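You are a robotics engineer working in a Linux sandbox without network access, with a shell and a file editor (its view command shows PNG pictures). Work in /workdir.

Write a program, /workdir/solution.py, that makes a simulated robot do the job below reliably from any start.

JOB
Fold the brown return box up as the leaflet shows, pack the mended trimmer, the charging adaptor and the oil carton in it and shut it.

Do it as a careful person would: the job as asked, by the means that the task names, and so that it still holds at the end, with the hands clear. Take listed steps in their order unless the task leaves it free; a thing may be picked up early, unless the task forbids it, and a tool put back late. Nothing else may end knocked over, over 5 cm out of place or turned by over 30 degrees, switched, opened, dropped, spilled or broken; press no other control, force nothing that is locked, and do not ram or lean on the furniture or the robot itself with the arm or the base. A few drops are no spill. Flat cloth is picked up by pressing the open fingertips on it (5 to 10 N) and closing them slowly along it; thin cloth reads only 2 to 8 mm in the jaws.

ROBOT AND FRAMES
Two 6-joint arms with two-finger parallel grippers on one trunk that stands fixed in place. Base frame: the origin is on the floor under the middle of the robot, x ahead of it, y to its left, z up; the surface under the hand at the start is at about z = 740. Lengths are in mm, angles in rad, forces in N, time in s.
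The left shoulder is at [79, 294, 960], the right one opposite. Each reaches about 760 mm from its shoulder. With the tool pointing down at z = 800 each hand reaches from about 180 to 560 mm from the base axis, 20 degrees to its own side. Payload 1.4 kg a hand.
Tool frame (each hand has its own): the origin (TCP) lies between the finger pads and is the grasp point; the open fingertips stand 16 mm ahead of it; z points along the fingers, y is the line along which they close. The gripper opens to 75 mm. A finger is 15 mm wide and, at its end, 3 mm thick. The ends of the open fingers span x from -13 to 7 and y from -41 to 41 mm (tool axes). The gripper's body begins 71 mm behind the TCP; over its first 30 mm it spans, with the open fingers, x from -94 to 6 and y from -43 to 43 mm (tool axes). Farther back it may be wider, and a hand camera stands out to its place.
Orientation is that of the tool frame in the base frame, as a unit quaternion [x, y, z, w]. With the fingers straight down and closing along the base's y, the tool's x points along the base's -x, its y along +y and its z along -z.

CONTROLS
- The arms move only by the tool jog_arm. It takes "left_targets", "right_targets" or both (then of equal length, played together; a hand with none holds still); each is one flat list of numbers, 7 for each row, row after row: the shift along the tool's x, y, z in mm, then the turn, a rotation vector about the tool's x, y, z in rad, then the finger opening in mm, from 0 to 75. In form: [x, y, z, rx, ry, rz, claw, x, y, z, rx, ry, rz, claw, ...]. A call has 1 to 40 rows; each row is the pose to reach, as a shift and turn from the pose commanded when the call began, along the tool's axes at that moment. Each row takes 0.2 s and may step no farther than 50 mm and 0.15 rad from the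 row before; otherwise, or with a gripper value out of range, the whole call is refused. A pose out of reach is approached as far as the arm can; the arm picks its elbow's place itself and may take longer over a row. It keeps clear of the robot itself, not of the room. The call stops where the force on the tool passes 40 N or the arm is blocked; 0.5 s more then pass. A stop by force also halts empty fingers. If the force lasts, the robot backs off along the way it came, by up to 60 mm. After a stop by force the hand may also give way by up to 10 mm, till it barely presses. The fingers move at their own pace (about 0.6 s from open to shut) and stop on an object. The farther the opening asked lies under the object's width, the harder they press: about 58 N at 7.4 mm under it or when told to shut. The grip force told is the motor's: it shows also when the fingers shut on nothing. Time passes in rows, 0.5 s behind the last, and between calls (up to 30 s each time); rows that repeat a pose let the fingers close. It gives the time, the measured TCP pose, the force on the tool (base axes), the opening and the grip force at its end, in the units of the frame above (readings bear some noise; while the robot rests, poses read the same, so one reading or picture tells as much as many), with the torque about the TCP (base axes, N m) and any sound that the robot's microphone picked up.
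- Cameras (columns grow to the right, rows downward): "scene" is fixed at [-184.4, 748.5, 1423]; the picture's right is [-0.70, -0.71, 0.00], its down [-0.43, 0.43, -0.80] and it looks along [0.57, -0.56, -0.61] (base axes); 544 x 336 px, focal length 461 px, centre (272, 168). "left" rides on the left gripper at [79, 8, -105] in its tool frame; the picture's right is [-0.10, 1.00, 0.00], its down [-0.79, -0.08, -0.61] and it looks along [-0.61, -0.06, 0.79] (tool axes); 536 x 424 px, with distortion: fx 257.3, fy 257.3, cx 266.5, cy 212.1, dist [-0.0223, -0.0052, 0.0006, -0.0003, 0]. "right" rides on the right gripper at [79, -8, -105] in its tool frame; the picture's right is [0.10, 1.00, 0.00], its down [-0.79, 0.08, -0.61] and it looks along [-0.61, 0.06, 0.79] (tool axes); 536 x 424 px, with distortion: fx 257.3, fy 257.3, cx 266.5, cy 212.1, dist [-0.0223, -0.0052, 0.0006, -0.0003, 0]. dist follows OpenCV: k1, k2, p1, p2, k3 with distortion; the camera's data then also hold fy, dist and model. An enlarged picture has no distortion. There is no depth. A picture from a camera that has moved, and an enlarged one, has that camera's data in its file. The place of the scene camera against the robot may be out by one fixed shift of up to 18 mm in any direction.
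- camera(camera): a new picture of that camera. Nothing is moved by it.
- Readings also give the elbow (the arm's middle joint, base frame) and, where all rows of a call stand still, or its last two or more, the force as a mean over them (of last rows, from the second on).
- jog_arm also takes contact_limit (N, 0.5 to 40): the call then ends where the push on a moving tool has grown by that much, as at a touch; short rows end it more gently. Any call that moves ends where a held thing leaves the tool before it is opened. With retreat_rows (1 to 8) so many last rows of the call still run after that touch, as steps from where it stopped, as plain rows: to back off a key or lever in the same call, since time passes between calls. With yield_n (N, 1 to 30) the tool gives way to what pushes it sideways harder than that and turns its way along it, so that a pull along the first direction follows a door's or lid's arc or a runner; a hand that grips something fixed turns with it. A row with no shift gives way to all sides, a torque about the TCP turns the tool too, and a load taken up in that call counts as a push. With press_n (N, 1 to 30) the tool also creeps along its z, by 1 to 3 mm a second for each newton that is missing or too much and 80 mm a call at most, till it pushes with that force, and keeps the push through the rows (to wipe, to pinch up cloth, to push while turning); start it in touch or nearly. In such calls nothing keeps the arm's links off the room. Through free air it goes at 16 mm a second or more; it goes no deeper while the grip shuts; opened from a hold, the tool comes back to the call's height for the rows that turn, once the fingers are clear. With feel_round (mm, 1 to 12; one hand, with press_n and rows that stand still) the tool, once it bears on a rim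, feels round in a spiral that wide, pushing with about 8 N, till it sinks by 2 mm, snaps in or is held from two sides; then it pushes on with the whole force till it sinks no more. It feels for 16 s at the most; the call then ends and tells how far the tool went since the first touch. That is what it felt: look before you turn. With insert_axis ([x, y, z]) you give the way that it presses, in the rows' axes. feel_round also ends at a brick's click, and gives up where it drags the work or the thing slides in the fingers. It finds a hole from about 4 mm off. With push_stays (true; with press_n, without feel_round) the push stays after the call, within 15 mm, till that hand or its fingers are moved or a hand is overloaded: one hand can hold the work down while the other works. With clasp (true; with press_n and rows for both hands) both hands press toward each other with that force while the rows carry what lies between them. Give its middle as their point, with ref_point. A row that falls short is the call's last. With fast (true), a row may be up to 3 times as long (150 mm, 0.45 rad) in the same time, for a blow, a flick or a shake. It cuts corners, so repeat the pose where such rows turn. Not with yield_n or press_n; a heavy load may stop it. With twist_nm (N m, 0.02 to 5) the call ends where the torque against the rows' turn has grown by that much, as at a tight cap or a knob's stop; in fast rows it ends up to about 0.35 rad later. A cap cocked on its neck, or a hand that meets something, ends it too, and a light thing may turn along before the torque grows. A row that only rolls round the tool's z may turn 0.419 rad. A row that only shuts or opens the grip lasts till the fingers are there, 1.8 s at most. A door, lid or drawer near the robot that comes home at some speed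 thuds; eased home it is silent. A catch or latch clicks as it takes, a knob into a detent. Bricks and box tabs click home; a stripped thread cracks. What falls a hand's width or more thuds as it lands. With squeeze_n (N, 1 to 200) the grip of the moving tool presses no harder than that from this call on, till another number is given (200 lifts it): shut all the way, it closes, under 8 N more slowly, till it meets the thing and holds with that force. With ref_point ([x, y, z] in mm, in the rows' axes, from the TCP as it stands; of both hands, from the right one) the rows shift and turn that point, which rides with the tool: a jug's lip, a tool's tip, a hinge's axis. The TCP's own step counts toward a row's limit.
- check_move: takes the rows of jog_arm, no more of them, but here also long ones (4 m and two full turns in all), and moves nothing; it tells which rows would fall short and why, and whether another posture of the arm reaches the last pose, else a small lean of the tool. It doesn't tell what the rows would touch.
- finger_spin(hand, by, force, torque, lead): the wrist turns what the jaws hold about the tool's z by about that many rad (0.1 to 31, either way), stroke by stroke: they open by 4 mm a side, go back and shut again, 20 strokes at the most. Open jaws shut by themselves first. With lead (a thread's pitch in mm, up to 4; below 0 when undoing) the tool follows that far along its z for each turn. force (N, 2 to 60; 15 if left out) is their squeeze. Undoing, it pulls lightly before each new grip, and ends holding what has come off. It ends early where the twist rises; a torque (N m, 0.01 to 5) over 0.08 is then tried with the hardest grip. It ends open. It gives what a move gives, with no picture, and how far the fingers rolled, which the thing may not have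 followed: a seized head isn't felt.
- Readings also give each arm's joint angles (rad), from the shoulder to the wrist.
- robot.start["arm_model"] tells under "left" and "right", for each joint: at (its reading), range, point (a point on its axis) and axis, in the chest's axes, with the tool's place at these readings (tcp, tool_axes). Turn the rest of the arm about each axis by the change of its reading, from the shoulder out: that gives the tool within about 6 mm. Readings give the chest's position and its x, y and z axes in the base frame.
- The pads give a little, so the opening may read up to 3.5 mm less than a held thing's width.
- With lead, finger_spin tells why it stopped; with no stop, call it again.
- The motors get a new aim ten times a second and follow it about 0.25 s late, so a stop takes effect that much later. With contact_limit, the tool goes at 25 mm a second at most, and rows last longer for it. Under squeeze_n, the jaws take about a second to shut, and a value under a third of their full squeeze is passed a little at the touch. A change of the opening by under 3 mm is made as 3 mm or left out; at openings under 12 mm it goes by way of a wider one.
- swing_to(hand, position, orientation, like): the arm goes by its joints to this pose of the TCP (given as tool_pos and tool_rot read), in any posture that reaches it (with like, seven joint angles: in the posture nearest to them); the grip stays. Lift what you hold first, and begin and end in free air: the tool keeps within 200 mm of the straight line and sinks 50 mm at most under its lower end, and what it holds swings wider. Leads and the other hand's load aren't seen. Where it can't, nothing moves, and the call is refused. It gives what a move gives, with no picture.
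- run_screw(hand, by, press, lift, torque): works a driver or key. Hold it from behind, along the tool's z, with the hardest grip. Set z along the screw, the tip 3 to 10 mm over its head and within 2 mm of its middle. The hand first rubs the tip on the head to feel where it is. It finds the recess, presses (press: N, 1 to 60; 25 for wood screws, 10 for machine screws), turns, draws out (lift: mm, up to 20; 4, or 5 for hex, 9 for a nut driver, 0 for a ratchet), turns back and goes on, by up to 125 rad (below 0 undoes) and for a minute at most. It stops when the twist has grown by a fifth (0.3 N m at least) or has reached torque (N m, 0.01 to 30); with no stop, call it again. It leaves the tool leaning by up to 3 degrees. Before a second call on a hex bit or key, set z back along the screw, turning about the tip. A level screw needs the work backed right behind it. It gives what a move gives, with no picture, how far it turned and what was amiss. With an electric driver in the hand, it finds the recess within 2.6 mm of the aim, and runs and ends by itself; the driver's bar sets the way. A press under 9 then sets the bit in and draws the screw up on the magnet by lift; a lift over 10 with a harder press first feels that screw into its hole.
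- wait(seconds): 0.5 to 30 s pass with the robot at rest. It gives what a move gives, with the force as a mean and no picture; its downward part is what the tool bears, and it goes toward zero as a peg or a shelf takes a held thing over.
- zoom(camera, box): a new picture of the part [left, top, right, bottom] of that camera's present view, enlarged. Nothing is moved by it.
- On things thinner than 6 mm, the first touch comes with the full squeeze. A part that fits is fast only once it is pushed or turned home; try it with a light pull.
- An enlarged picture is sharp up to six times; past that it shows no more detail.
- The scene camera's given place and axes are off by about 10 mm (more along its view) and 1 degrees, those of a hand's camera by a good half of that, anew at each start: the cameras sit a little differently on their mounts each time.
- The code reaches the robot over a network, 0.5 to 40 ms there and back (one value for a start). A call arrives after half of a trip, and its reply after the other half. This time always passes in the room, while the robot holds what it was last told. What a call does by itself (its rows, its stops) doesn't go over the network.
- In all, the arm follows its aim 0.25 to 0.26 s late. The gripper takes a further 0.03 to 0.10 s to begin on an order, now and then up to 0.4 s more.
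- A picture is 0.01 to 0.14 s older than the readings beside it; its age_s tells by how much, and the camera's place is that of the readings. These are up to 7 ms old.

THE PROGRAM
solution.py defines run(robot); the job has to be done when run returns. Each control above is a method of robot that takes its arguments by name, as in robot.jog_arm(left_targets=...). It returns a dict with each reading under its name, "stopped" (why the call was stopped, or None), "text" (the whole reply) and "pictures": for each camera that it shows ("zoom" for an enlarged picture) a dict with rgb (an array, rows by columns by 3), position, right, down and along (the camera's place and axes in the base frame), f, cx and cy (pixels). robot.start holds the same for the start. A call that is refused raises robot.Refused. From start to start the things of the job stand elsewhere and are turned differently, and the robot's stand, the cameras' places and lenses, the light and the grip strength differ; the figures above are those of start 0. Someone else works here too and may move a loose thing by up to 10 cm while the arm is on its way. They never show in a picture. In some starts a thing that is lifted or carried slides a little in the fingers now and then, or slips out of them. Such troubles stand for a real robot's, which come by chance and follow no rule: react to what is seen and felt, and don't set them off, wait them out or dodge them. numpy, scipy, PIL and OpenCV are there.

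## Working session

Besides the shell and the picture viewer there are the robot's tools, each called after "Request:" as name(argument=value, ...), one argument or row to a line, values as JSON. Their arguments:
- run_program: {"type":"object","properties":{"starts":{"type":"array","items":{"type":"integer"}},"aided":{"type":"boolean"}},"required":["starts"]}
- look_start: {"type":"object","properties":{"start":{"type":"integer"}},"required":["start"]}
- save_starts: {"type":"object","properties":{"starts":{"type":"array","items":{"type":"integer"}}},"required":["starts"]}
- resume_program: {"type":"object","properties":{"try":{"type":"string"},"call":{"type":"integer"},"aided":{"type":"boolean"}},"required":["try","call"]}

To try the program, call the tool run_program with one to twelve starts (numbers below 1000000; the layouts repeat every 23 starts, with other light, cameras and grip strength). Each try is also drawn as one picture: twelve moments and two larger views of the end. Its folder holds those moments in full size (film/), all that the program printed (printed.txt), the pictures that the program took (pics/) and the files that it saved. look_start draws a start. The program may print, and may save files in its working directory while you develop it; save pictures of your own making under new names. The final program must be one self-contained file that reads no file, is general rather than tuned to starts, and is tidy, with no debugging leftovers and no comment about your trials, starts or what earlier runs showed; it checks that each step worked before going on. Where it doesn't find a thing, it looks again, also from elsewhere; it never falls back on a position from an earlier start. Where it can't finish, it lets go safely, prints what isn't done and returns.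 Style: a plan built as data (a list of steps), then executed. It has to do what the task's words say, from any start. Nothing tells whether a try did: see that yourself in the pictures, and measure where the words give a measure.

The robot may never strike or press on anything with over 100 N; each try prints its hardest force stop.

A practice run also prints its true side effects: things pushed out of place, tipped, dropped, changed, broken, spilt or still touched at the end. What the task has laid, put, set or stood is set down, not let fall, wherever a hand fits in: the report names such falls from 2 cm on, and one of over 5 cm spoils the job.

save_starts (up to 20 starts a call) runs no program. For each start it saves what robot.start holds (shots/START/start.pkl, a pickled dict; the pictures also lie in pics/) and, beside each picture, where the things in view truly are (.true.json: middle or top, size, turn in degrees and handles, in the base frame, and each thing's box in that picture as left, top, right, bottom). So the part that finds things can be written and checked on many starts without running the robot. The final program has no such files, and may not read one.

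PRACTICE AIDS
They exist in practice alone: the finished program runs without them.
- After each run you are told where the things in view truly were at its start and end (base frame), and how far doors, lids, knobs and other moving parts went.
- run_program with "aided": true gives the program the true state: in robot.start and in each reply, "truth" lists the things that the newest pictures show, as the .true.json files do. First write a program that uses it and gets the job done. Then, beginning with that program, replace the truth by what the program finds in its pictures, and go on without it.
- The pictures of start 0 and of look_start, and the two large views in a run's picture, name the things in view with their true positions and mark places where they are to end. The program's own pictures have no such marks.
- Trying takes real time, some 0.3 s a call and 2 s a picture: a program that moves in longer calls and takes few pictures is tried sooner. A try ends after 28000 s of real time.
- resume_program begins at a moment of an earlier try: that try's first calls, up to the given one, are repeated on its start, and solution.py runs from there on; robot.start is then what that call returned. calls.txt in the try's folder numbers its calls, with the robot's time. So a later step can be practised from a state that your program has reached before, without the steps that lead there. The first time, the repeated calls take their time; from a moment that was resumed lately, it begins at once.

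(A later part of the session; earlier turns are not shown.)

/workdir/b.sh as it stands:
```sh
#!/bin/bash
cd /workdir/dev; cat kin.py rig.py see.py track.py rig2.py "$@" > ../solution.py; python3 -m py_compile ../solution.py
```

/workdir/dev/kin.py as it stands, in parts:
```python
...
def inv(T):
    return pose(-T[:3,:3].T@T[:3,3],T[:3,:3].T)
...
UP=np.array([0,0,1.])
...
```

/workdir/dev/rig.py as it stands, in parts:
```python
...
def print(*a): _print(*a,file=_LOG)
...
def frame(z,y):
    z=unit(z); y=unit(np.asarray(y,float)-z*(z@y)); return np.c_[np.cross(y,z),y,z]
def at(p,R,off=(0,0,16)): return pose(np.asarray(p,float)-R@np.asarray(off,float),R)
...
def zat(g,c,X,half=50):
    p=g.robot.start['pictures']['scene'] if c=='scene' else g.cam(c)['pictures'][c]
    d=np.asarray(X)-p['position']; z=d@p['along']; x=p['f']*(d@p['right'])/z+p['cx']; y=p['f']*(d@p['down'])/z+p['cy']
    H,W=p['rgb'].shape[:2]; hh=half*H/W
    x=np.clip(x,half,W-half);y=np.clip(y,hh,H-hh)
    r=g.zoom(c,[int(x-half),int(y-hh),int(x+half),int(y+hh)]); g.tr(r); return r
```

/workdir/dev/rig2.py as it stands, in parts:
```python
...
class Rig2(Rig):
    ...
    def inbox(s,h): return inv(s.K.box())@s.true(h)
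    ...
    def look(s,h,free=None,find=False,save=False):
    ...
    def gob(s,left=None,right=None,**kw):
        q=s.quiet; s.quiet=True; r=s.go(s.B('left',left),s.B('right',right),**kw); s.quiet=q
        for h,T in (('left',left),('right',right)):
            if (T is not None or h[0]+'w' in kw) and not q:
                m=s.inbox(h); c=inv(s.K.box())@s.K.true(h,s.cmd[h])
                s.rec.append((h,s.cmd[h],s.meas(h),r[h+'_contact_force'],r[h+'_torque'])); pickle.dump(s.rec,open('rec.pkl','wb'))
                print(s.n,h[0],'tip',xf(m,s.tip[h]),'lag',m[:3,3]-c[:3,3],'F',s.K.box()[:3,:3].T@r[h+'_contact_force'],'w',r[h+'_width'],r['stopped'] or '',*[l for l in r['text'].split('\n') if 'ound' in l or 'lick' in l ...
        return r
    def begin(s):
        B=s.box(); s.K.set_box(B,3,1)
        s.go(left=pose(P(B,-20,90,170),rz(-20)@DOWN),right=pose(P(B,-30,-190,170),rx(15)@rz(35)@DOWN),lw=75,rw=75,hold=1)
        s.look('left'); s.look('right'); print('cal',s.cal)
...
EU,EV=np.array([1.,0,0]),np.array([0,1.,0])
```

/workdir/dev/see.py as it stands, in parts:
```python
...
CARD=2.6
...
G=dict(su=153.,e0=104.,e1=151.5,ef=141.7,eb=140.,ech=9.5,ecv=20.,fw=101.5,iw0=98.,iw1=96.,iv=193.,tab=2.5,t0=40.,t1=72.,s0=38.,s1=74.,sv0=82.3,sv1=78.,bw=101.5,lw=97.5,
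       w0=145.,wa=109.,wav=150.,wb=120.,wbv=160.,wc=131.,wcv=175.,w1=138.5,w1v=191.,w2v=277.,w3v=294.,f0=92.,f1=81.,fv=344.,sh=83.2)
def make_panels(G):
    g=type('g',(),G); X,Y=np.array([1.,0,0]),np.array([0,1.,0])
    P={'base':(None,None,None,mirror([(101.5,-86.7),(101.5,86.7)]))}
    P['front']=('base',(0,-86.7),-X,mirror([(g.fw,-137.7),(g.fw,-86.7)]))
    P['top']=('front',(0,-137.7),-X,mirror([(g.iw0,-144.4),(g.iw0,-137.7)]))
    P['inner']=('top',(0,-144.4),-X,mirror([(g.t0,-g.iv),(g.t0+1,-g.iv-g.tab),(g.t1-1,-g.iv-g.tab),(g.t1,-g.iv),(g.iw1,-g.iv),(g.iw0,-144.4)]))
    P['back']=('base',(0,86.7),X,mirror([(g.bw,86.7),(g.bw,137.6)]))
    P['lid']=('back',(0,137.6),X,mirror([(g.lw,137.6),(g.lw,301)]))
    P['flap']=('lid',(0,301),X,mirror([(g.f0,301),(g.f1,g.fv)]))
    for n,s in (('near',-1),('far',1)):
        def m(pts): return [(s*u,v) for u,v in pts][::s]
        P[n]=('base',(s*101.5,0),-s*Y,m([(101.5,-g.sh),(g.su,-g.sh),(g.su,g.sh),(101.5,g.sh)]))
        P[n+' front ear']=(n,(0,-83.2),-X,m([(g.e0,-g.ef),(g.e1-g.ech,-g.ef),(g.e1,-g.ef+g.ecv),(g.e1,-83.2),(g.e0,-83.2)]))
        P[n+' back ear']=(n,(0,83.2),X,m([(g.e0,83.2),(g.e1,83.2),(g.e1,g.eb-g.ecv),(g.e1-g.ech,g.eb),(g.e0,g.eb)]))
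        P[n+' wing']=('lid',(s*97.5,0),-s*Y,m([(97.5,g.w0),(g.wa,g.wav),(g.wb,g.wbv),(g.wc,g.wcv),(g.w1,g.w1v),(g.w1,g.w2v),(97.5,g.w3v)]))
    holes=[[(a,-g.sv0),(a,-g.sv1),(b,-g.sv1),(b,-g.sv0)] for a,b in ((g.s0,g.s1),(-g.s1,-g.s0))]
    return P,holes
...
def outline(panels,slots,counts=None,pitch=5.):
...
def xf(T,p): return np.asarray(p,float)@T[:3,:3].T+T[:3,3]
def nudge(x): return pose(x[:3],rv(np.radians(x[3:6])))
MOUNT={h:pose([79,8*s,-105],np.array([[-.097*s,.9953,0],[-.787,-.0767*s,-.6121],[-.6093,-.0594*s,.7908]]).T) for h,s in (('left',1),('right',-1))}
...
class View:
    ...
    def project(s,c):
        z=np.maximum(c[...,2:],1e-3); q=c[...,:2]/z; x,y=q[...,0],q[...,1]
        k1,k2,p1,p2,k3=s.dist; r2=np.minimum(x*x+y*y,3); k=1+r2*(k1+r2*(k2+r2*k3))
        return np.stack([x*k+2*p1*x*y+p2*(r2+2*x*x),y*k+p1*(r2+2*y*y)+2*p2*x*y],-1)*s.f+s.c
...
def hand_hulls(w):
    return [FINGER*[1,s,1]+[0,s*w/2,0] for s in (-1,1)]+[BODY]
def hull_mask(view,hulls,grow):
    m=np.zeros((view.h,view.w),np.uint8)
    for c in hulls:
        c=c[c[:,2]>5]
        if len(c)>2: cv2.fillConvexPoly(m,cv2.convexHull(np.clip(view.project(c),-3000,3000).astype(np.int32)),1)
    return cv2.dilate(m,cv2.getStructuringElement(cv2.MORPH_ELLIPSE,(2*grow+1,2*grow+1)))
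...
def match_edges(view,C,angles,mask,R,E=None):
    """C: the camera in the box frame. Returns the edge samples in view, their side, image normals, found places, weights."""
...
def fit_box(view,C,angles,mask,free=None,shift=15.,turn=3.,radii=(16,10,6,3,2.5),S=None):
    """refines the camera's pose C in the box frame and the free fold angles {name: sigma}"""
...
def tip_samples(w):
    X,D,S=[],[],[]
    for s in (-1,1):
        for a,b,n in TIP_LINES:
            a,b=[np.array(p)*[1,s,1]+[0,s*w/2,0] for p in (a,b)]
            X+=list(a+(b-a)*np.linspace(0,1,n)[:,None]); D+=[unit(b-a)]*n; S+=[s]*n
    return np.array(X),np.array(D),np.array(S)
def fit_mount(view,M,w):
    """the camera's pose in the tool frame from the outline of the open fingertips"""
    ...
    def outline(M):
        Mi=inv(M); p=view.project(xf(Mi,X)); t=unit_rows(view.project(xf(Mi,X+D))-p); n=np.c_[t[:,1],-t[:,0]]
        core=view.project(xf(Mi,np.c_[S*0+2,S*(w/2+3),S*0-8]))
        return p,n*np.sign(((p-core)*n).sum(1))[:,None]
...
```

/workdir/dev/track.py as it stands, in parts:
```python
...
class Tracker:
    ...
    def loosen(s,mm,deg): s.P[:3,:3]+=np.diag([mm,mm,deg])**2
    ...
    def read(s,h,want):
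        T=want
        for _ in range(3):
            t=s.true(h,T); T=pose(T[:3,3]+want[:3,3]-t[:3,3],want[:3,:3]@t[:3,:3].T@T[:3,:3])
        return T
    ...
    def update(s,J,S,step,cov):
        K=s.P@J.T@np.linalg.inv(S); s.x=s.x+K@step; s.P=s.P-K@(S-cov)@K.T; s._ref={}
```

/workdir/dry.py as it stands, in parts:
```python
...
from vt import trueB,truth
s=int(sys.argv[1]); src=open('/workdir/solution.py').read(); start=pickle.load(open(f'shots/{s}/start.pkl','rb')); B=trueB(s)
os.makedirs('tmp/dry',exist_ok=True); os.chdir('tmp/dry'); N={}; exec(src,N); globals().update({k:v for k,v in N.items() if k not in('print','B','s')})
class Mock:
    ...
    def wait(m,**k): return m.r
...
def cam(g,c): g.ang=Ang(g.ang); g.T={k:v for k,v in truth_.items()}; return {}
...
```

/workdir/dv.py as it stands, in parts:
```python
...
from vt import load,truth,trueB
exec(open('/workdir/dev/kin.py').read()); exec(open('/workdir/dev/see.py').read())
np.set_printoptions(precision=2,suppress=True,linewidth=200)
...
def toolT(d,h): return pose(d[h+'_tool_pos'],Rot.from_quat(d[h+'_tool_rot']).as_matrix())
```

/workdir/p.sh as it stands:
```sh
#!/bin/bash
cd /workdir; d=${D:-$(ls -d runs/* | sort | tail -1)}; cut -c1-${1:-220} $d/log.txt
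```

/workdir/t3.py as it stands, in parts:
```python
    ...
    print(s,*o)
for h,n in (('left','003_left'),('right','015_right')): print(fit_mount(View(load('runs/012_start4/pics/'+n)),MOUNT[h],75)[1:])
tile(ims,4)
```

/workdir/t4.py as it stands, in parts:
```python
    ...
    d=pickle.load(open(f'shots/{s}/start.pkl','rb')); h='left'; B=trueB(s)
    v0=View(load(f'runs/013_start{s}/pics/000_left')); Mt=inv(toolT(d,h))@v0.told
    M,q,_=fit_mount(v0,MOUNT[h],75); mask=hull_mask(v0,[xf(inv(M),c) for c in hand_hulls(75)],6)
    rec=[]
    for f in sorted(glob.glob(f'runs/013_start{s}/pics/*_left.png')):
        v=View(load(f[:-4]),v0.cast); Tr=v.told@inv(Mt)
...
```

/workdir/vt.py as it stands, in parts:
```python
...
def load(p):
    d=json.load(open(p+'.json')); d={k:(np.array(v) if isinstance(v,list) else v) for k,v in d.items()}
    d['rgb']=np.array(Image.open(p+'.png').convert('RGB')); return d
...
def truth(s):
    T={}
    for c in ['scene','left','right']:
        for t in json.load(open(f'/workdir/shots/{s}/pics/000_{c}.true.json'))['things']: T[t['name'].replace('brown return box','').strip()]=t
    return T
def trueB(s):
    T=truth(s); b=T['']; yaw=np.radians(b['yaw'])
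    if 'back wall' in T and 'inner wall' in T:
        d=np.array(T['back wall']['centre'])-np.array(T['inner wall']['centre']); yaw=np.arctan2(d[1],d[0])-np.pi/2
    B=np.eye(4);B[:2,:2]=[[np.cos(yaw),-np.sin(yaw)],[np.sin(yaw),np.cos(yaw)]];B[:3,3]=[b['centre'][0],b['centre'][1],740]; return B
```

```bash
cd /workdir; ./p.sh 150 | tail -n +14
```

```text
   look r ok 153 203 step [-1.4  0.1  1.9  0.2 -0.4 -0.5] box [449.8  99.7   1.9] tip [-119.5 -151.4   28. ] z [0.08, 0.33, -0.94]
8 l tip [-113.8   61.7    4.9] lag [ 11.  -15.9  18.7] F [-1.3 -0.9 11.4] w 0.0 
9 r tip [-123.7 -154.2    4.1] lag [3.  2.1 3.6] F [ 1.1 -0.2  2.2] w 74.8 
10 t7.9   box ([450.0, 99.0, 741.0], 2.0, 0) 
   look r ok 126 149 step [ 0.  -0.9 -0.3 -0.2  0.1 -0.1] box [449.9  99.8   1.9] tip [-124.1 -153.8    4.1] z [0.09, 0.33, -0.94]
11 r tip [-123.2 -141.     4.5] lag [ -4.  -20.1  -8. ] F [-0.9 -4.8  0.2] w 75.0 
12 t10.5   box ([450.0, 99.0, 741.0], 2.0, 0) 
13 r tip [-122.4 -140.7    9.5] lag [ -8.5 -26.6 -17.4] F [ 0.4 -2.8 -1. ] w 75.0 
14 t12.6   box ([450.0, 99.0, 741.0], 2.0, 0) nfe=4.3
15 r tip [-122.5 -139.6   16.7] lag [ -7.8 -26.5 -16.2] F [-0.8 -4.3  0.1] w 75.0 
16 t14.2   box ([450.0, 99.0, 741.0], 2.0, 0) nfe=11.1
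17 r tip [-122.4 -138.1   22.9] lag [ -6.4 -26.5 -16.5] F [ 0.1 -5.  -0.7] w 75.0 
18 t15.7   box ([450.0, 99.0, 741.0], 2.0, 0) nfe=17.7
19 r tip [-122.6 -133.8   32.7] lag [ -5.3 -25.1 -13.8] F [ 0.  -4.8  0.8] w 75.0 
20 t17.2   box ([450.0, 99.0, 741.0], 2.0, 0) nfe=27.6
21 r tip [-122.6 -129.8   39.1] lag [ -3.6 -24.9 -13. ] F [ 0.8 -4.5  1.4] w 75.0 
22 t18.8   box ([450.0, 99.0, 741.0], 2.0, 0) nfe=35.1
23 r tip [-122.  -160.    61.1] lag [ 0.9  0.3 -4.2] F [ 0.1  0.4 -0.3] w 75.0 
FREE
24 t20.3   box ([450.0, 99.0, 741.0], 2.0, 0) nfe=12.3
25 r tip [-121.8 -157.8    9. ] lag [1.1 2.2 1.1] F [ 2.   0.7 -0.3] w 0.0 
26 r tip [-125.6 -136.1   13.3] lag [ -2.6 -29.5 -15.7] F [-0.6 -8.3  2.1] w 0.0 
27 t26.0   box ([450.0, 101.0, 741.0], 1.0, 0) nfe=15.9
28 r tip [-127.5 -130.8    9.7] lag [ -4.4 -36.8 -19.1] F [-0.6 -9.9  2. ] w 0.0 
29 t27.5   box ([449.0, 105.0, 741.0], 1.0, 0) nfe=12.5
30 r tip [-125.5 -129.6   40.2] lag [-2.3 -2.4 -4.6] F [0.1 0.5 0.4] w 0.0 
FREE
31 t29.3   box ([449.0, 105.0, 741.0], 1.0, 0) nfe=12.9
32 r tip [-122.7  -81.9   35.5] lag [ 0.3 -1.8  0.5] F [-0.3 -1.7  1.5] w 0.0 
33 t32.0   box ([449.0, 105.0, 741.0], 1.0, 0) nfe=12.9
34 r tip [-121.9 -114.1   43.6] lag [ 1.1  0.9 -1.4] F [ 0.7  1.4 -1.6] w 0.0 
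FREE
35 t33.8   box ([449.0, 105.0, 741.0], 1.0, 0) nfe=12.9
36 r tip [-123.7  -63.9   33.5] lag [-0.7 -1.9  0.5] F [-1.8 -0.2  0.5] w 0.0 
37 t36.7   box ([449.0, 105.0, 741.0], 1.0, 0) nfe=12.9
38 r tip [-122.4  -99.9   43.5] lag [ 0.6  0.1 -1.5] F [0.7 1.4 0.3] w 0.0 
FREE
39 t38.6   box ([449.0, 105.0, 741.0], 1.0, 0) nfe=12.9
40 r tip [-122.4  -54.5   19.2] lag [ 0.6 -2.4  1.2] F [-0.  -1.3  0.7] w 0.0 
41 t41.6   box ([449.0, 105.0, 741.0], 1.0, 0) nfe=12.9
42 r tip [-123.6 -100.    42.5] lag [-0.6 -0.  -2.5] F [ 0.8  1.  -0.6] w 0.0 
FREE
43 t43.7   box ([449.0, 105.0, 741.0], 1.0, 0) nfe=12.9
44 r tip [-122.6 -160.8   58. ] lag [ 0.3 -0.7 -2. ] F [ 1.3  0.8 -0.4] w 0.0 
45 t44.7   box ([449.0, 105.0, 741.0], 1.0, 0) nfe=12.9
46 t44.7   box ([449.0, 105.0, 741.0], 1.0, 0) nfe=12.9
47 t44.7   box ([449.0, 105.0, 741.0], 1.0, 0) nfe=12.9
```

```bash
cd /workdir; cat > t8.py <<'E'
from dv import *
import glob,dv
from scipy.optimize import least_squares
from scipy.sparse import lil_matrix
D='runs/012_start4/pics/'
for h,ns in (('left',(('003_left',75),('008_left',40))),('right',(('015_right',75),('020_right',40)))):
    for n,w in ns: print(h,w,fit_mount(View(load(D+n)),MOUNT[h],w)[1:])
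obs=[]
for s in (3,9):
    d=pickle.load(open(f'shots/{s}/start.pkl','rb')); h='left'; B=trueB(s)
    v0=View(load(f'runs/013_start{s}/pics/000_left')); Mt=inv(toolT(d,h))@v0.told
    M,q,_=fit_mount(v0,MOUNT[h],75); mask=hull_mask(v0,[xf(inv(M),c) for c in hand_hulls(75)],6)
    for f in sorted(glob.glob(f'runs/013_start{s}/pics/*_left.png')):
        v=View(load(f[:-4]),v0.cast); C,a,info=fit_box(v,inv(B)@v.told@inv(Mt)@M,{},mask,shift=20,turn=4,radii=(30,22,16,10,6,3,2.5))
        if info['good']>120: obs.append((v,C,match_edges(v,C,{},mask,3.5)))
for s in range(23):
    d=pickle.load(open(f'shots/{s}/start.pkl','rb')); B=trueB(s)
    for h in ('left','right'):
        v=View(d['pictures'][h]); mask=hull_mask(v,[xf(inv(MOUNT[h]),c) for c in hand_hulls(75)],20)
        C,a,info=fit_box(v,inv(B)@v.told,{},mask,shift=20,turn=4,radii=(30,22,16,10,6,3,2.5))
        if info['good']>150: obs.append((v,C,match_edges(v,C,{},mask,3.5)))
print(len(obs)); keys=[k for k in G if k not in('su',)]; g0=np.array([G[k] for k in keys]); nk=len(keys)
def edges(dg): return outline(*make_panels({**G,**dict(zip(keys,g0+dg))}),counts=dv._COUNTS)[0]
def f(x):
    E=edges(x[:nk]); r=[]
    for i,(v,C,(I,side,n,q,w)) in enumerate(obs):
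        r.append(((v.project(xf(inv(C@nudge(x[nk+6*i:][:6])),np.c_[E[I,1:3],CARD/2+side*CARD/2]))-q)*n).sum(1)*np.sqrt(w))
    return np.concatenate(r+[x[:nk]/3])
N=[len(o[2][0]) for o in obs]; S=lil_matrix((sum(N)+nk,nk+6*len(obs))); S[:,:nk]=1; o=np.r_[0,np.cumsum(N)]
for i in range(len(obs)): S[o[i]:o[i+1],nk+6*i:nk+6*i+6]=1
x0=np.zeros(S.shape[1]); R=least_squares(f,x0,jac_sparsity=S,loss='cauchy',f_scale=.5,max_nfev=25,diff_step=None,x_scale='jac')
print(np.median(np.abs(f(x0))),np.median(np.abs(R.fun))); print({k:round(float(a),1) for k,a in zip(keys,g0+R.x[:nk])}); print({k:round(float(a),1) for k,a in zip(keys,R.x[:nk]) if abs(a)>.3}); print(R.x[nk:].reshape(-1,6).mean(0))
E
timeout 550 python3 t8.py; python3 - <<'E'
from vt import *
for k in ('left side','inner wall','left front ear','left back ear','lid','lid flap','left lid wing','front wall','back wall','wall top'):
    a=[ (np.linalg.inv(trueB(s))@np.r_[truth(s)[k]['centre'],1])[:2] for s in range(23) if k in truth(s)]
    print(k,len(a),np.mean(a,0).round(1) if a else '',np.std(a,0).round(1) if a else '')
E
```

```text
left 75 (np.float64(1.0), array([ 1.19, -2.86,  0.03,  0.16,  0.15,  0.15]))
left 40 (np.float64(0.88), array([ 1.63, -3.12,  2.4 ,  0.17, -0.08,  0.19]))
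right 75 (np.float64(1.0), array([ 2.99, -2.19,  4.46,  0.25,  0.3 , -0.27]))
right 40 (np.float64(0.84), array([ 3.2 , -2.3 ,  6.41,  0.31,  0.2 , -0.08]))
63
0.26871358246705745 0.15685346706583153
{'e0': 105.6, 'e1': 151.1, 'ef': 142.9, 'eb': 141.6, 'ech': 9.9, 'ecv': 20.2, 'fw': 102.1, 'iw0': 99.1, 'iw1': 96.4, 'iv': 193.2, 'tab': 2.9, 't0': 39.8, 't1': 71.7, 's0': 38.0, 's1': 74.1, 'sv0': 82.5, 'sv1': 77.0, 'bw': 101.2, 'lw': 98.2, 'w0': 144.0, 'wa': 110.6, 'wav': 149.1, 'wb': 121.0, 'wbv': 159.0, 'wc': 131.3, 'wcv': 174.5, 'w1': 140.0, 'w1v': 191.8, 'w2v': 277.5, 'w3v': 294.2, 'f0': 92.2, 'f1': 80.4, 'fv': 343.3, 'sh': 83.9}
{'e0': 1.6, 'e1': -0.4, 'ef': 1.2, 'eb': 1.6, 'ech': 0.4, 'fw': 0.6, 'iw0': 1.1, 'iw1': 0.4, 'tab': 0.4, 'sv1': -1.0, 'lw': 0.7, 'w0': -1.0, 'wa': 1.6, 'wav': -0.9, 'wb': 1.0, 'wbv': -1.0, 'wcv': -0.5, 'w1': 1.5, 'w1v': 0.8, 'w2v': 0.5, 'f1': -0.6, 'fv': -0.7, 'sh': 0.7}
[-0.14  0.13 -0.51 -0.    0.01 -0.03]
left side 23 [-1.272e+02 -1.000e-01] [0.4 0.5]
inner wall 21 [  -0.  -169.6] [0.4 0.4]
left front ear 23 [-126.9 -112.5] [0.4 0.5]
left back ear 23 [-126.9  111.6] [0.4 0.5]
lid 21 [1.000e-01 2.192e+02] [0.6 0.4]
lid flap 2 [  0.5 322.6] [1.1 0.1]
left lid wing 21 [-116.8  222.5] [0.6 0.6]
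front wall 23 [   0.  -112.4] [0.5 0.4]
back wall 23 [  0.  112.2] [0.4 0.4]
wall top 23 [ 1.000e-01 -1.413e+02] [0.5 0.4]
```

```bash
cd /workdir; python3 - <<'E'
import re
s=open('dev/see.py').read()
s=s.replace("def make_panels","G.update({'e0': 105.6, 'e1': 151.1, 'ef': 142.9, 'eb': 141.6, 'ech': 9.9, 'ecv': 20.2, 'fw': 102.1, 'iw0': 99.1, 'iw1': 96.4, 'iv': 193.2, 'tab': 2.9, 't0': 39.8, 't1': 71.7, 's0': 38.0, 's1': 74.1, 'sv0': 82.5, 'sv1': 77.0, 'bw': 101.5, 'lw': 98.2, 'w0': 144.0, 'wa': 110.6, 'wav': 149.1, 'wb': 121.0, 'wbv': 159.0, 'wc': 131.3, 'wcv': 174.5, 'w1': 140.0, 'w1v': 191.8, 'w2v': 277.5, 'w3v': 294.2, 'f0': 92.2, 'f1': 80.4, 'fv': 343.3, 'sh': 83.2})\ndef make_panels",1)
s=s.replace("[np.array(p)*[1,s,1]+[0,s*w/2,0] for p in (a,b)]","[np.array(p)*[1,s,1]+[0,s*(w/2+.7),0] for p in (a,b)]")
open('dev/see.py','w').write(s)
E
grep -n "97.5" dev/see.py | cut -c1-200
sed -i 's/m(\[(97.5,g.w0)/m([(g.lw,g.w0)/; s/(97.5,g.w3v)/(g.lw,g.w3v)/' dev/see.py
cat > dev/e11.py <<'E'
def run(robot):
    g=Rig2(robot); g.begin(); h='left'; V=30
    def T(u,z,phi,w):
        a=np.radians(phi); return at([u,V,z],frame(-UP*np.cos(a)+EU*np.sin(a),EU),(0,-w/2,16))
    def tips(): 
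        m=g.inbox(h); w=g.r[h+'_width']/2; print('      inner',xf(m,[0,-w,16]),'outer',xf(m,[0,w,16]),'M',np.array(g.r[h+'_torque'])*10,'grip',g.r[h+'_finger_force'])
    U=86; F=[0,0,-15]
    g.gob(left=T(U,30,-1.7,75),hold=1); g.look(h)
    g.gob(left=T(U,10,-1.7,75),hold=1); g.look(h); tips()
    g.gob(left=[T(U,3,-1.7,75),(T(U,3,-1.7,75),F)],step=8,hold=1); g.look(h); tips()
    g.gob(left=(T(U,3,-1.7,67),F),lw=50,hold=6,squeeze_n=11); g.look(h); tips()
    for phi in (3,8,14,20,27,34,40):
        w=g.r[h+'_width']; g.gob(left=(T(153-np.sqrt(1)*67,3,phi,w),F,(0,-w/2,16)),step=5,astep=.04,lw=30,hold=1); g.cam(h); tips()
        if phi>7 and g.ang['far']<1: break
    g.gob(lw=75,hold=3,squeeze_n=200); g.gob(left=T(U,70,10,75)); g.cam(h)
E
./b.sh e11.py; timeout 100 python3 dry.py 3
```

```text
5:G=dict(su=153.,e0=104.,e1=151.5,ef=141.7,eb=140.,ech=9.5,ecv=20.,fw=101.5,iw0=98.,iw1=96.,iv=193.,tab=2.5,t0=40.,t1=72.,s0=38.,s1=74.,sv0=82.3,sv1=78.,bw=101.5,lw=97.5,
22:        P[n+' wing']=('lid',(s*97.5,0),-s*Y,m([(97.5,g.w0),(g.wa,g.wav),(g.wb,g.wbv),(g.wc,g.wcv),(g.w1,g.w1v),(g.w1,g.w2v),(97.5,g.w3v)]))
dry ok
```

Request:
run_program(
  starts=[3],
  aided=true,
)

```text
start 3: the program ran to its end; ended at 24 s after 29 calls; force stops 0; side effects: none; picture: runs/022_start3/film.png
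truly, at the start (base frame, mm): brown return box middle [354.0, 88.0, 741.0], turned -1.0 degrees; mended trimmer middle [530.0, -230.0, 752.0], turned 141.0 degrees; brown return box inside top [354.0, 90.0, 743.0], turned -1.0 degrees; charging adaptor middle [224.0, -325.0, 752.0], turned -150.0 degrees; oil carton middle [383.0, -392.0, 752.0], turned -143.0 degrees; brown return box left front ear middle [224.0, -21.0, 741.0], turned to -0.0 degrees (shut 90.0, open 0.0); brown return box left side middle [227.0, 91.0, 741.0], turned to 0.0 degrees (shut 90.0, open 0.0); brown return box front wall middle [351.0, -24.0, 741.0], turned to -0.0 degrees (shut 90.0, open 0.0); brown return box wall top middle [351.0, -53.0, 741.0], turned to -0.0 degrees (shut 90.0, open 0.0); brown return box inner wall middle [350.0, -81.0, 741.0], turned to -0.0 degrees (shut 90.0, open 0.0); brown return box left back ear middle [230.0, 203.0, 741.0], turned to 0.0 degrees (shut 90.0, open 0.0); brown return box back wall middle [357.0, 200.0, 741.0], turned to -0.0 degrees (shut 90.0, open 0.0); brown return box right front ear middle [478.0, -28.0, 741.0], turned to -0.0 degrees (shut 90.0, open 0.0); brown return box right side middle [481.0, 85.0, 741.0], turned to 0.0 degrees (shut 90.0, open 0.0); brown return box right back ear middle [484.0, 196.0, 741.0], turned to 0.0 degrees (shut 90.0, open 0.0); brown return box left lid wing middle [243.0, 314.0, 741.0], turned to 0.0 degrees (shut 90.0, open 0.0)
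truly, at the end (base frame, mm): brown return box middle [347.0, 89.0, 741.0], turned -2.0 degrees; mended trimmer middle [530.0, -230.0, 752.0], turned 141.0 degrees; brown return box inside top [347.0, 91.0, 743.0], turned -2.0 degrees; charging adaptor middle [224.0, -325.0, 752.0], turned -150.0 degrees; oil carton middle [383.0, -392.0, 752.0], turned -143.0 degrees; brown return box right side middle [474.0, 85.0, 744.0], turned to 5.8 degrees (shut 90.0, open 0.0); brown return box right back ear middle [478.0, 196.0, 744.0], turned to 0.1 degrees (shut 90.0, open 0.0); brown return box inner wall middle [341.0, -80.0, 742.0], turned to -0.0 degrees (shut 90.0, open 0.0); brown return box right front ear middle [470.0, -28.0, 744.0], turned to -0.0 degrees (shut 90.0, open 0.0); brown return box wall top middle [342.0, -52.0, 742.0], turned to -0.0 degrees (shut 90.0, open 0.0); brown return box back wall middle [351.0, 201.0, 742.0], turned to 0.0 degrees (shut 90.0, open 0.0); leaflet middle [660.0, 167.0, 873.0], turned -96.0 degrees; brown return box front wall middle [343.0, -23.0, 742.0], turned to 0.0 degrees (shut 90.0, open 0.0); brown return box left front ear middle [216.0, -19.0, 742.0], turned to 0.1 degrees (shut 90.0, open 0.0); brown return box right lid wing middle [472.0, 308.0, 742.0], turned to 0.0 degrees (shut 90.0, open 0.0); brown return box lid middle [355.0, 308.0, 742.0], turned to -0.0 degrees (shut 90.0, open 0.0)
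truly, parts that move: brown return box left front ear turns from 90 (shut) to 0 (open) degrees: -0 at the start, -0 to 0.1 on the way, 0.1 at the end; brown return box left side turns from 90 (shut) to 0 (open) degrees: 0 at the start, 0 to 0 on the way, 0 at the end; brown return box front wall turns from 90 (shut) to 0 (open) degrees: -0 at the start, -0 to 0.1 on the way, 0 at the end; brown return box wall top turns from 90 (shut) to 0 (open) degrees: -0 at the start, -0 to -0 on the way, -0 at the end; brown return box inner wall turns from 90 (shut) to 0 (open) degrees: -0 at the start, -0 to -0 on the way, -0 at the end; brown return box left back ear turns from 90 (shut) to 0 (open) degrees: 0 at the start, 0 to 0 on the way, 0 at the end; brown return box back wall turns from 90 (shut) to 0 (open) degrees: -0 at the start, -0 to 0.1 on the way, 0 at the end; brown return box right front ear turns from 90 (shut) to 0 (open) degrees: -0 at the start, -0 to -0 on the way, -0 at the end
```

```bash
cd /workdir; ./p.sh 150 | tail -n +9
```

```text
5 l tip [122.1  30.5  30.4] lag [-1.5  0.6  1.5] F [-2.1  1.2  0. ] w 74.9 
6 t4.9   box ([354.0, 88.0, 741.0], -1.0, 0) 
   look l ok 122 142 step [ 1.9 -2.9 -1.2 -0.1 -0.1 -0.3] box [354.2  88.   -1.6] tip [123.9  33.2  29.6] z [-0.03, -0.0, -1.0]
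7 l tip [125.   31.3  12.5] lag [1.4 1.4 3.6] F [-0.   0.1  0.4] w 74.9 
8 t6.0   box ([354.0, 88.0, 741.0], -1.0, 0) 
   look l ok 94 118 step [ 0.2 -0.7  0.  -0.1 -0.1 -0. ] box [354.2  88.   -1.7] tip [125.   31.7  12.2] z [-0.02, -0.01, -1.0]
      inner [87.5 31.4 13.1] outer [162.4  31.9  11.3] M [0.1 0.5 0.2] grip 0.1
9 l tip [122.   31.   -0.9] lag [23.1  0.3 42.8] F [-3.   1.9 13.6] w 74.9 
10 t8.5   box ([354.0, 88.0, 741.0], -1.0, 0) 
   look l ok 81 104 step [ 0.8  1.2 -1.2  0.3  0.1  0. ] box [354.1  88.   -1.7] tip [123.2  31.2   0.3] z [-0.04, -0.0, -1.0]
      inner [85.8 31.3  1.8] outer [160.6  31.2  -1.1] M [0.7 4.7 0.7] grip 0.0
11 l tip [119.4  30.3   0.8] lag [23.9 -0.5 43.5] F [ 2.8  0.2 15. ] w 66.5 
12 t10.6   box ([355.0, 88.0, 741.0], -1.0, 0) 
   look l ok 74 106 step [-0.2  0.1 -0.4  0.  -0.   0. ] box [354.1  87.9  -1.7] tip [119.1  30.5   1.1] z [-0.04, -0.01, -1.0]
      inner [85.9 30.6  2.3] outer [152.3  30.5  -0.1] M [0.6 5.3 0.8] grip 13.3
13 l tip [119.4  30.3   3.8] lag [17.6 -0.3 40.6] F [-1.3  2.2 15.8] w 66.1 
14 t12.1   box ([355.0, 88.0, 741.0], -1.0, 0) far=6.7
      inner [86.4 30.3  2.2] outer [152.4  30.3   5.4] M [ 0.2  6.1 -0.7] grip 12.0
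15 l tip [118.7  30.4   6.5] lag [25.5 -3.  40.4] F [ 1.2 -0.3 14.6] w 65.7 
16 t13.5   box ([355.0, 88.0, 741.0], -1.0, 0) far=12.7
      inner [86.1 30.4  2.3] outer [151.3  30.4  10.7] M [0.4 7.1 0. ] grip 10.6
17 l tip [117.4  30.6   9.8] lag [34.  -6.2 41.5] F [ 2.8 -1.4 14.5] w 65.4 
18 t14.9   box ([355.0, 88.0, 741.0], -1.0, 0) far=20.6
      inner [85.6 30.5  2.4] outer [149.3  30.7  17.2] M [0.1 6.8 0.4] grip 7.2
19 l tip [112.1  30.8  10.6] lag [37.7 -9.4 41.5] F [ 1.3 -0.8 13.6] w 51.3 
20 t16.3   box ([355.0, 88.0, 741.0], -1.0, 0) far=5.8
      inner [87.8 30.7  2.4] outer [136.4  30.9  18.9] M [ 0.1  3.9 -1.1] grip 0.1
21 l tip [103.3  31.4   9.1] lag [ 46.  -13.6  43.1] F [-0.3 -0.7 15.3] w 30.4 
22 t17.9   box ([357.0, 87.0, 741.0], -1.0, 0) far=5.8
      inner [89.6 31.3  2.5] outer [117.1  31.4  15.6] M [-0.8  2.7  0.1] grip 0.0
23 l tip [99.9 30.5 10.5] lag [ 59.2 -19.   51.6] F [ 1.7  1.  13.8] w 30.0 
24 t19.7   box ([357.0, 87.0, 741.0], -1.0, 0) far=5.8
      inner [87.4 30.4  2.2] outer [112.3  30.6  18.8] M [-0.2  1.   0. ] grip 0.1
25 l tip [98.7 30.7 11.5] lag [ 60.6 -21.2  55.6] F [ 1.2  1.3 13.7] w 30.0 
26 t21.1   box ([357.0, 87.0, 741.0], -1.0, 0) far=5.8
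      inner [87.2 30.6  2. ] outer [110.3  30.8  21.1] M [-0.5  0.8 -0.3] grip 0.1
27 l tip [112.   31.6  26.3] lag [ 73.  -20.4  69.7] F [ 2.   1.8 16.3] w 73.3 
28 l tip [125.2  30.9  81.8] lag [2.1 0.8 5.2] F [-5.9  1.2  0.2] w 74.9 
29 t24.0   box ([347.0, 89.0, 741.0], -2.0, 0) far=5.8
```

```bash
cd /workdir; cat > dev/e11.py <<'E'
def run(robot):
    g=Rig2(robot); g.begin(); h='left'; V=30; g.quiet=True
    def T(u,z,phi,w):
        a=np.radians(phi); return at([u,V,z],frame(-UP*np.cos(a)+EU*np.sin(a),EU),(0,-w/2,16))
    def tips(): 
        g.cam(h); m=g.inbox(h); w=g.r[h+'_width']/2; print('      inner',xf(m,[0,-w,16]),'outer',xf(m,[0,w,16]),'M',g.r[h+'_torque'][1],'grip',g.r[h+'_finger_force'],'w',2*w,g.r['stopped'] or '')
    U=86; F=[0,0,-14]
    def hold(phi,w=None,**kw):
        w=w or g.r[h+'_width']; g.gob(left=(T(U,3,phi,w),F,(0,-w/2,16)),step=8,astep=.05,**kw); tips()
    def down(phi):
        g.gob(left=T(U,60,phi,75),lw=75,hold=1); g.K.loosen(4,1); g.look(h)
        g.gob(left=T(U,12,phi,75),hold=1); g.look(h)
        g.gob(left=[T(U,3,phi,75),(T(U,3,phi,75),F)],step=8,hold=1)
    def free(phi,w=75):
        g.gob(left=T(U,3,phi,g.r[h+'_width']),step=15); g.gob(left=T(U,5,phi/2,75),lw=75,hold=3); g.gob(left=T(U,60,0,75)); print('FREE'); g.cam(h)
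    down(-1.7); hold(-1.7,67,lw=30,hold=6,squeeze_n=12)
    for i,phi in enumerate((8,16,24,32,40,48)):
        hold(phi,lw=30-4*(i%2),hold=1,squeeze_n=13-i%2)
        if g.r[h+'_width']<45: break
    free(phi)
    U=95; down(-1.7); hold(-1.7,60,lw=30,hold=6,squeeze_n=12)
    for i,phi in enumerate((10,20,30,40)):
        hold(phi,lw=max(g.r[h+'_width']-3.5,0),hold=1,squeeze_n=200)
    free(phi)
    down(-3)
    for w,phi in ((50,-3),(35,-3),(20,-3),(8,0)): hold(phi,w,lw=w,hold=3,squeeze_n=15)
    free(0)
    for phi,dwell in ((0,15),(15,0),(25,0),(35,0)):
        down(-3); hold(-3,8,lw=8,hold=5); hold(phi,hold=2)
        if dwell: robot.wait(seconds=dwell); tips()
        free(phi/2)
E
./b.sh e11.py; timeout 100 python3 dry.py 3
```

```text
dry ok
```

```bash
cd /workdir; ls; ls dev; cat b.sh p.sh; cat dev/e11.py
```

```text
__pycache__
b.sh
dev
dry.py
dv.py
p.sh
pics
runs
shots
solution.py
start0
t1.py
t2.py
t3.py
t4.py
t5.py
t6.py
t7.py
t8.py
tmp
tools.py
v.sh
vt.py
base0.py
e1.py
e10.py
e11.py
e2.py
e3.py
e4.py
e5.py
e6.py
e7.py
e8.py
e9.py
fitcol.py
kin.py
rig.py
rig2.py
see.py
track.py
#!/bin/bash
cd /workdir/dev; cat kin.py rig.py see.py track.py rig2.py "$@" > ../solution.py; python3 -m py_compile ../solution.py
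#!/bin/bash
cd /workdir; d=${D:-$(ls -d runs/* | sort | tail -1)}; cut -c1-${1:-220} $d/log.txt
def run(robot):
    g=Rig2(robot); g.begin(); h='left'; V=30; g.quiet=True
    def T(u,z,phi,w):
        a=np.radians(phi); return at([u,V,z],frame(-UP*np.cos(a)+EU*np.sin(a),EU),(0,-w/2,16))
    def tips(): 
        g.cam(h); m=g.inbox(h); w=g.r[h+'_width']/2; print('      inner',xf(m,[0,-w,16]),'outer',xf(m,[0,w,16]),'M',g.r[h+'_torque'][1],'grip',g.r[h+'_finger_force'],'w',2*w,g.r['stopped'] or '')
    U=86; F=[0,0,-14]
    def hold(phi,w=None,**kw):
        w=w or g.r[h+'_width']; g.gob(left=(T(U,3,phi,w),F,(0,-w/2,16)),step=8,astep=.05,**kw); tips()
    def down(phi):
        g.gob(left=T(U,60,phi,75),lw=75,hold=1); g.K.loosen(4,1); g.look(h)
        g.gob(left=T(U,12,phi,75),hold=1); g.look(h)
        g.gob(left=[T(U,3,phi,75),(T(U,3,phi,75),F)],step=8,hold=1)
    def free(phi,w=75):
        g.gob(left=T(U,3,phi,g.r[h+'_width']),step=15); g.gob(left=T(U,5,phi/2,75),lw=75,hold=3); g.gob(left=T(U,60,0,75)); print('FREE'); g.cam(h)
    down(-1.7); hold(-1.7,67,lw=30,hold=6,squeeze_n=12)
    for i,phi in enumerate((8,16,24,32,40,48)):
        hold(phi,lw=30-4*(i%2),hold=1,squeeze_n=13-i%2)
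        if g.r[h+'_width']<45: break
    free(phi)
    U=95; down(-1.7); hold(-1.7,60,lw=30,hold=6,squeeze_n=12)
    for i,phi in enumerate((10,20,30,40)):
        hold(phi,lw=max(g.r[h+'_width']-3.5,0),hold=1,squeeze_n=200)
    free(phi)
    down(-3)
    for w,phi in ((50,-3),(35,-3),(20,-3),(8,0)): hold(phi,w,lw=w,hold=3,squeeze_n=15)
    free(0)
    for phi,dwell in ((0,15),(15,0),(25,0),(35,0)):
        down(-3); hold(-3,8,lw=8,hold=5); hold(phi,hold=2)
        if dwell: robot.wait(seconds=dwell); tips()
        free(phi/2)
```

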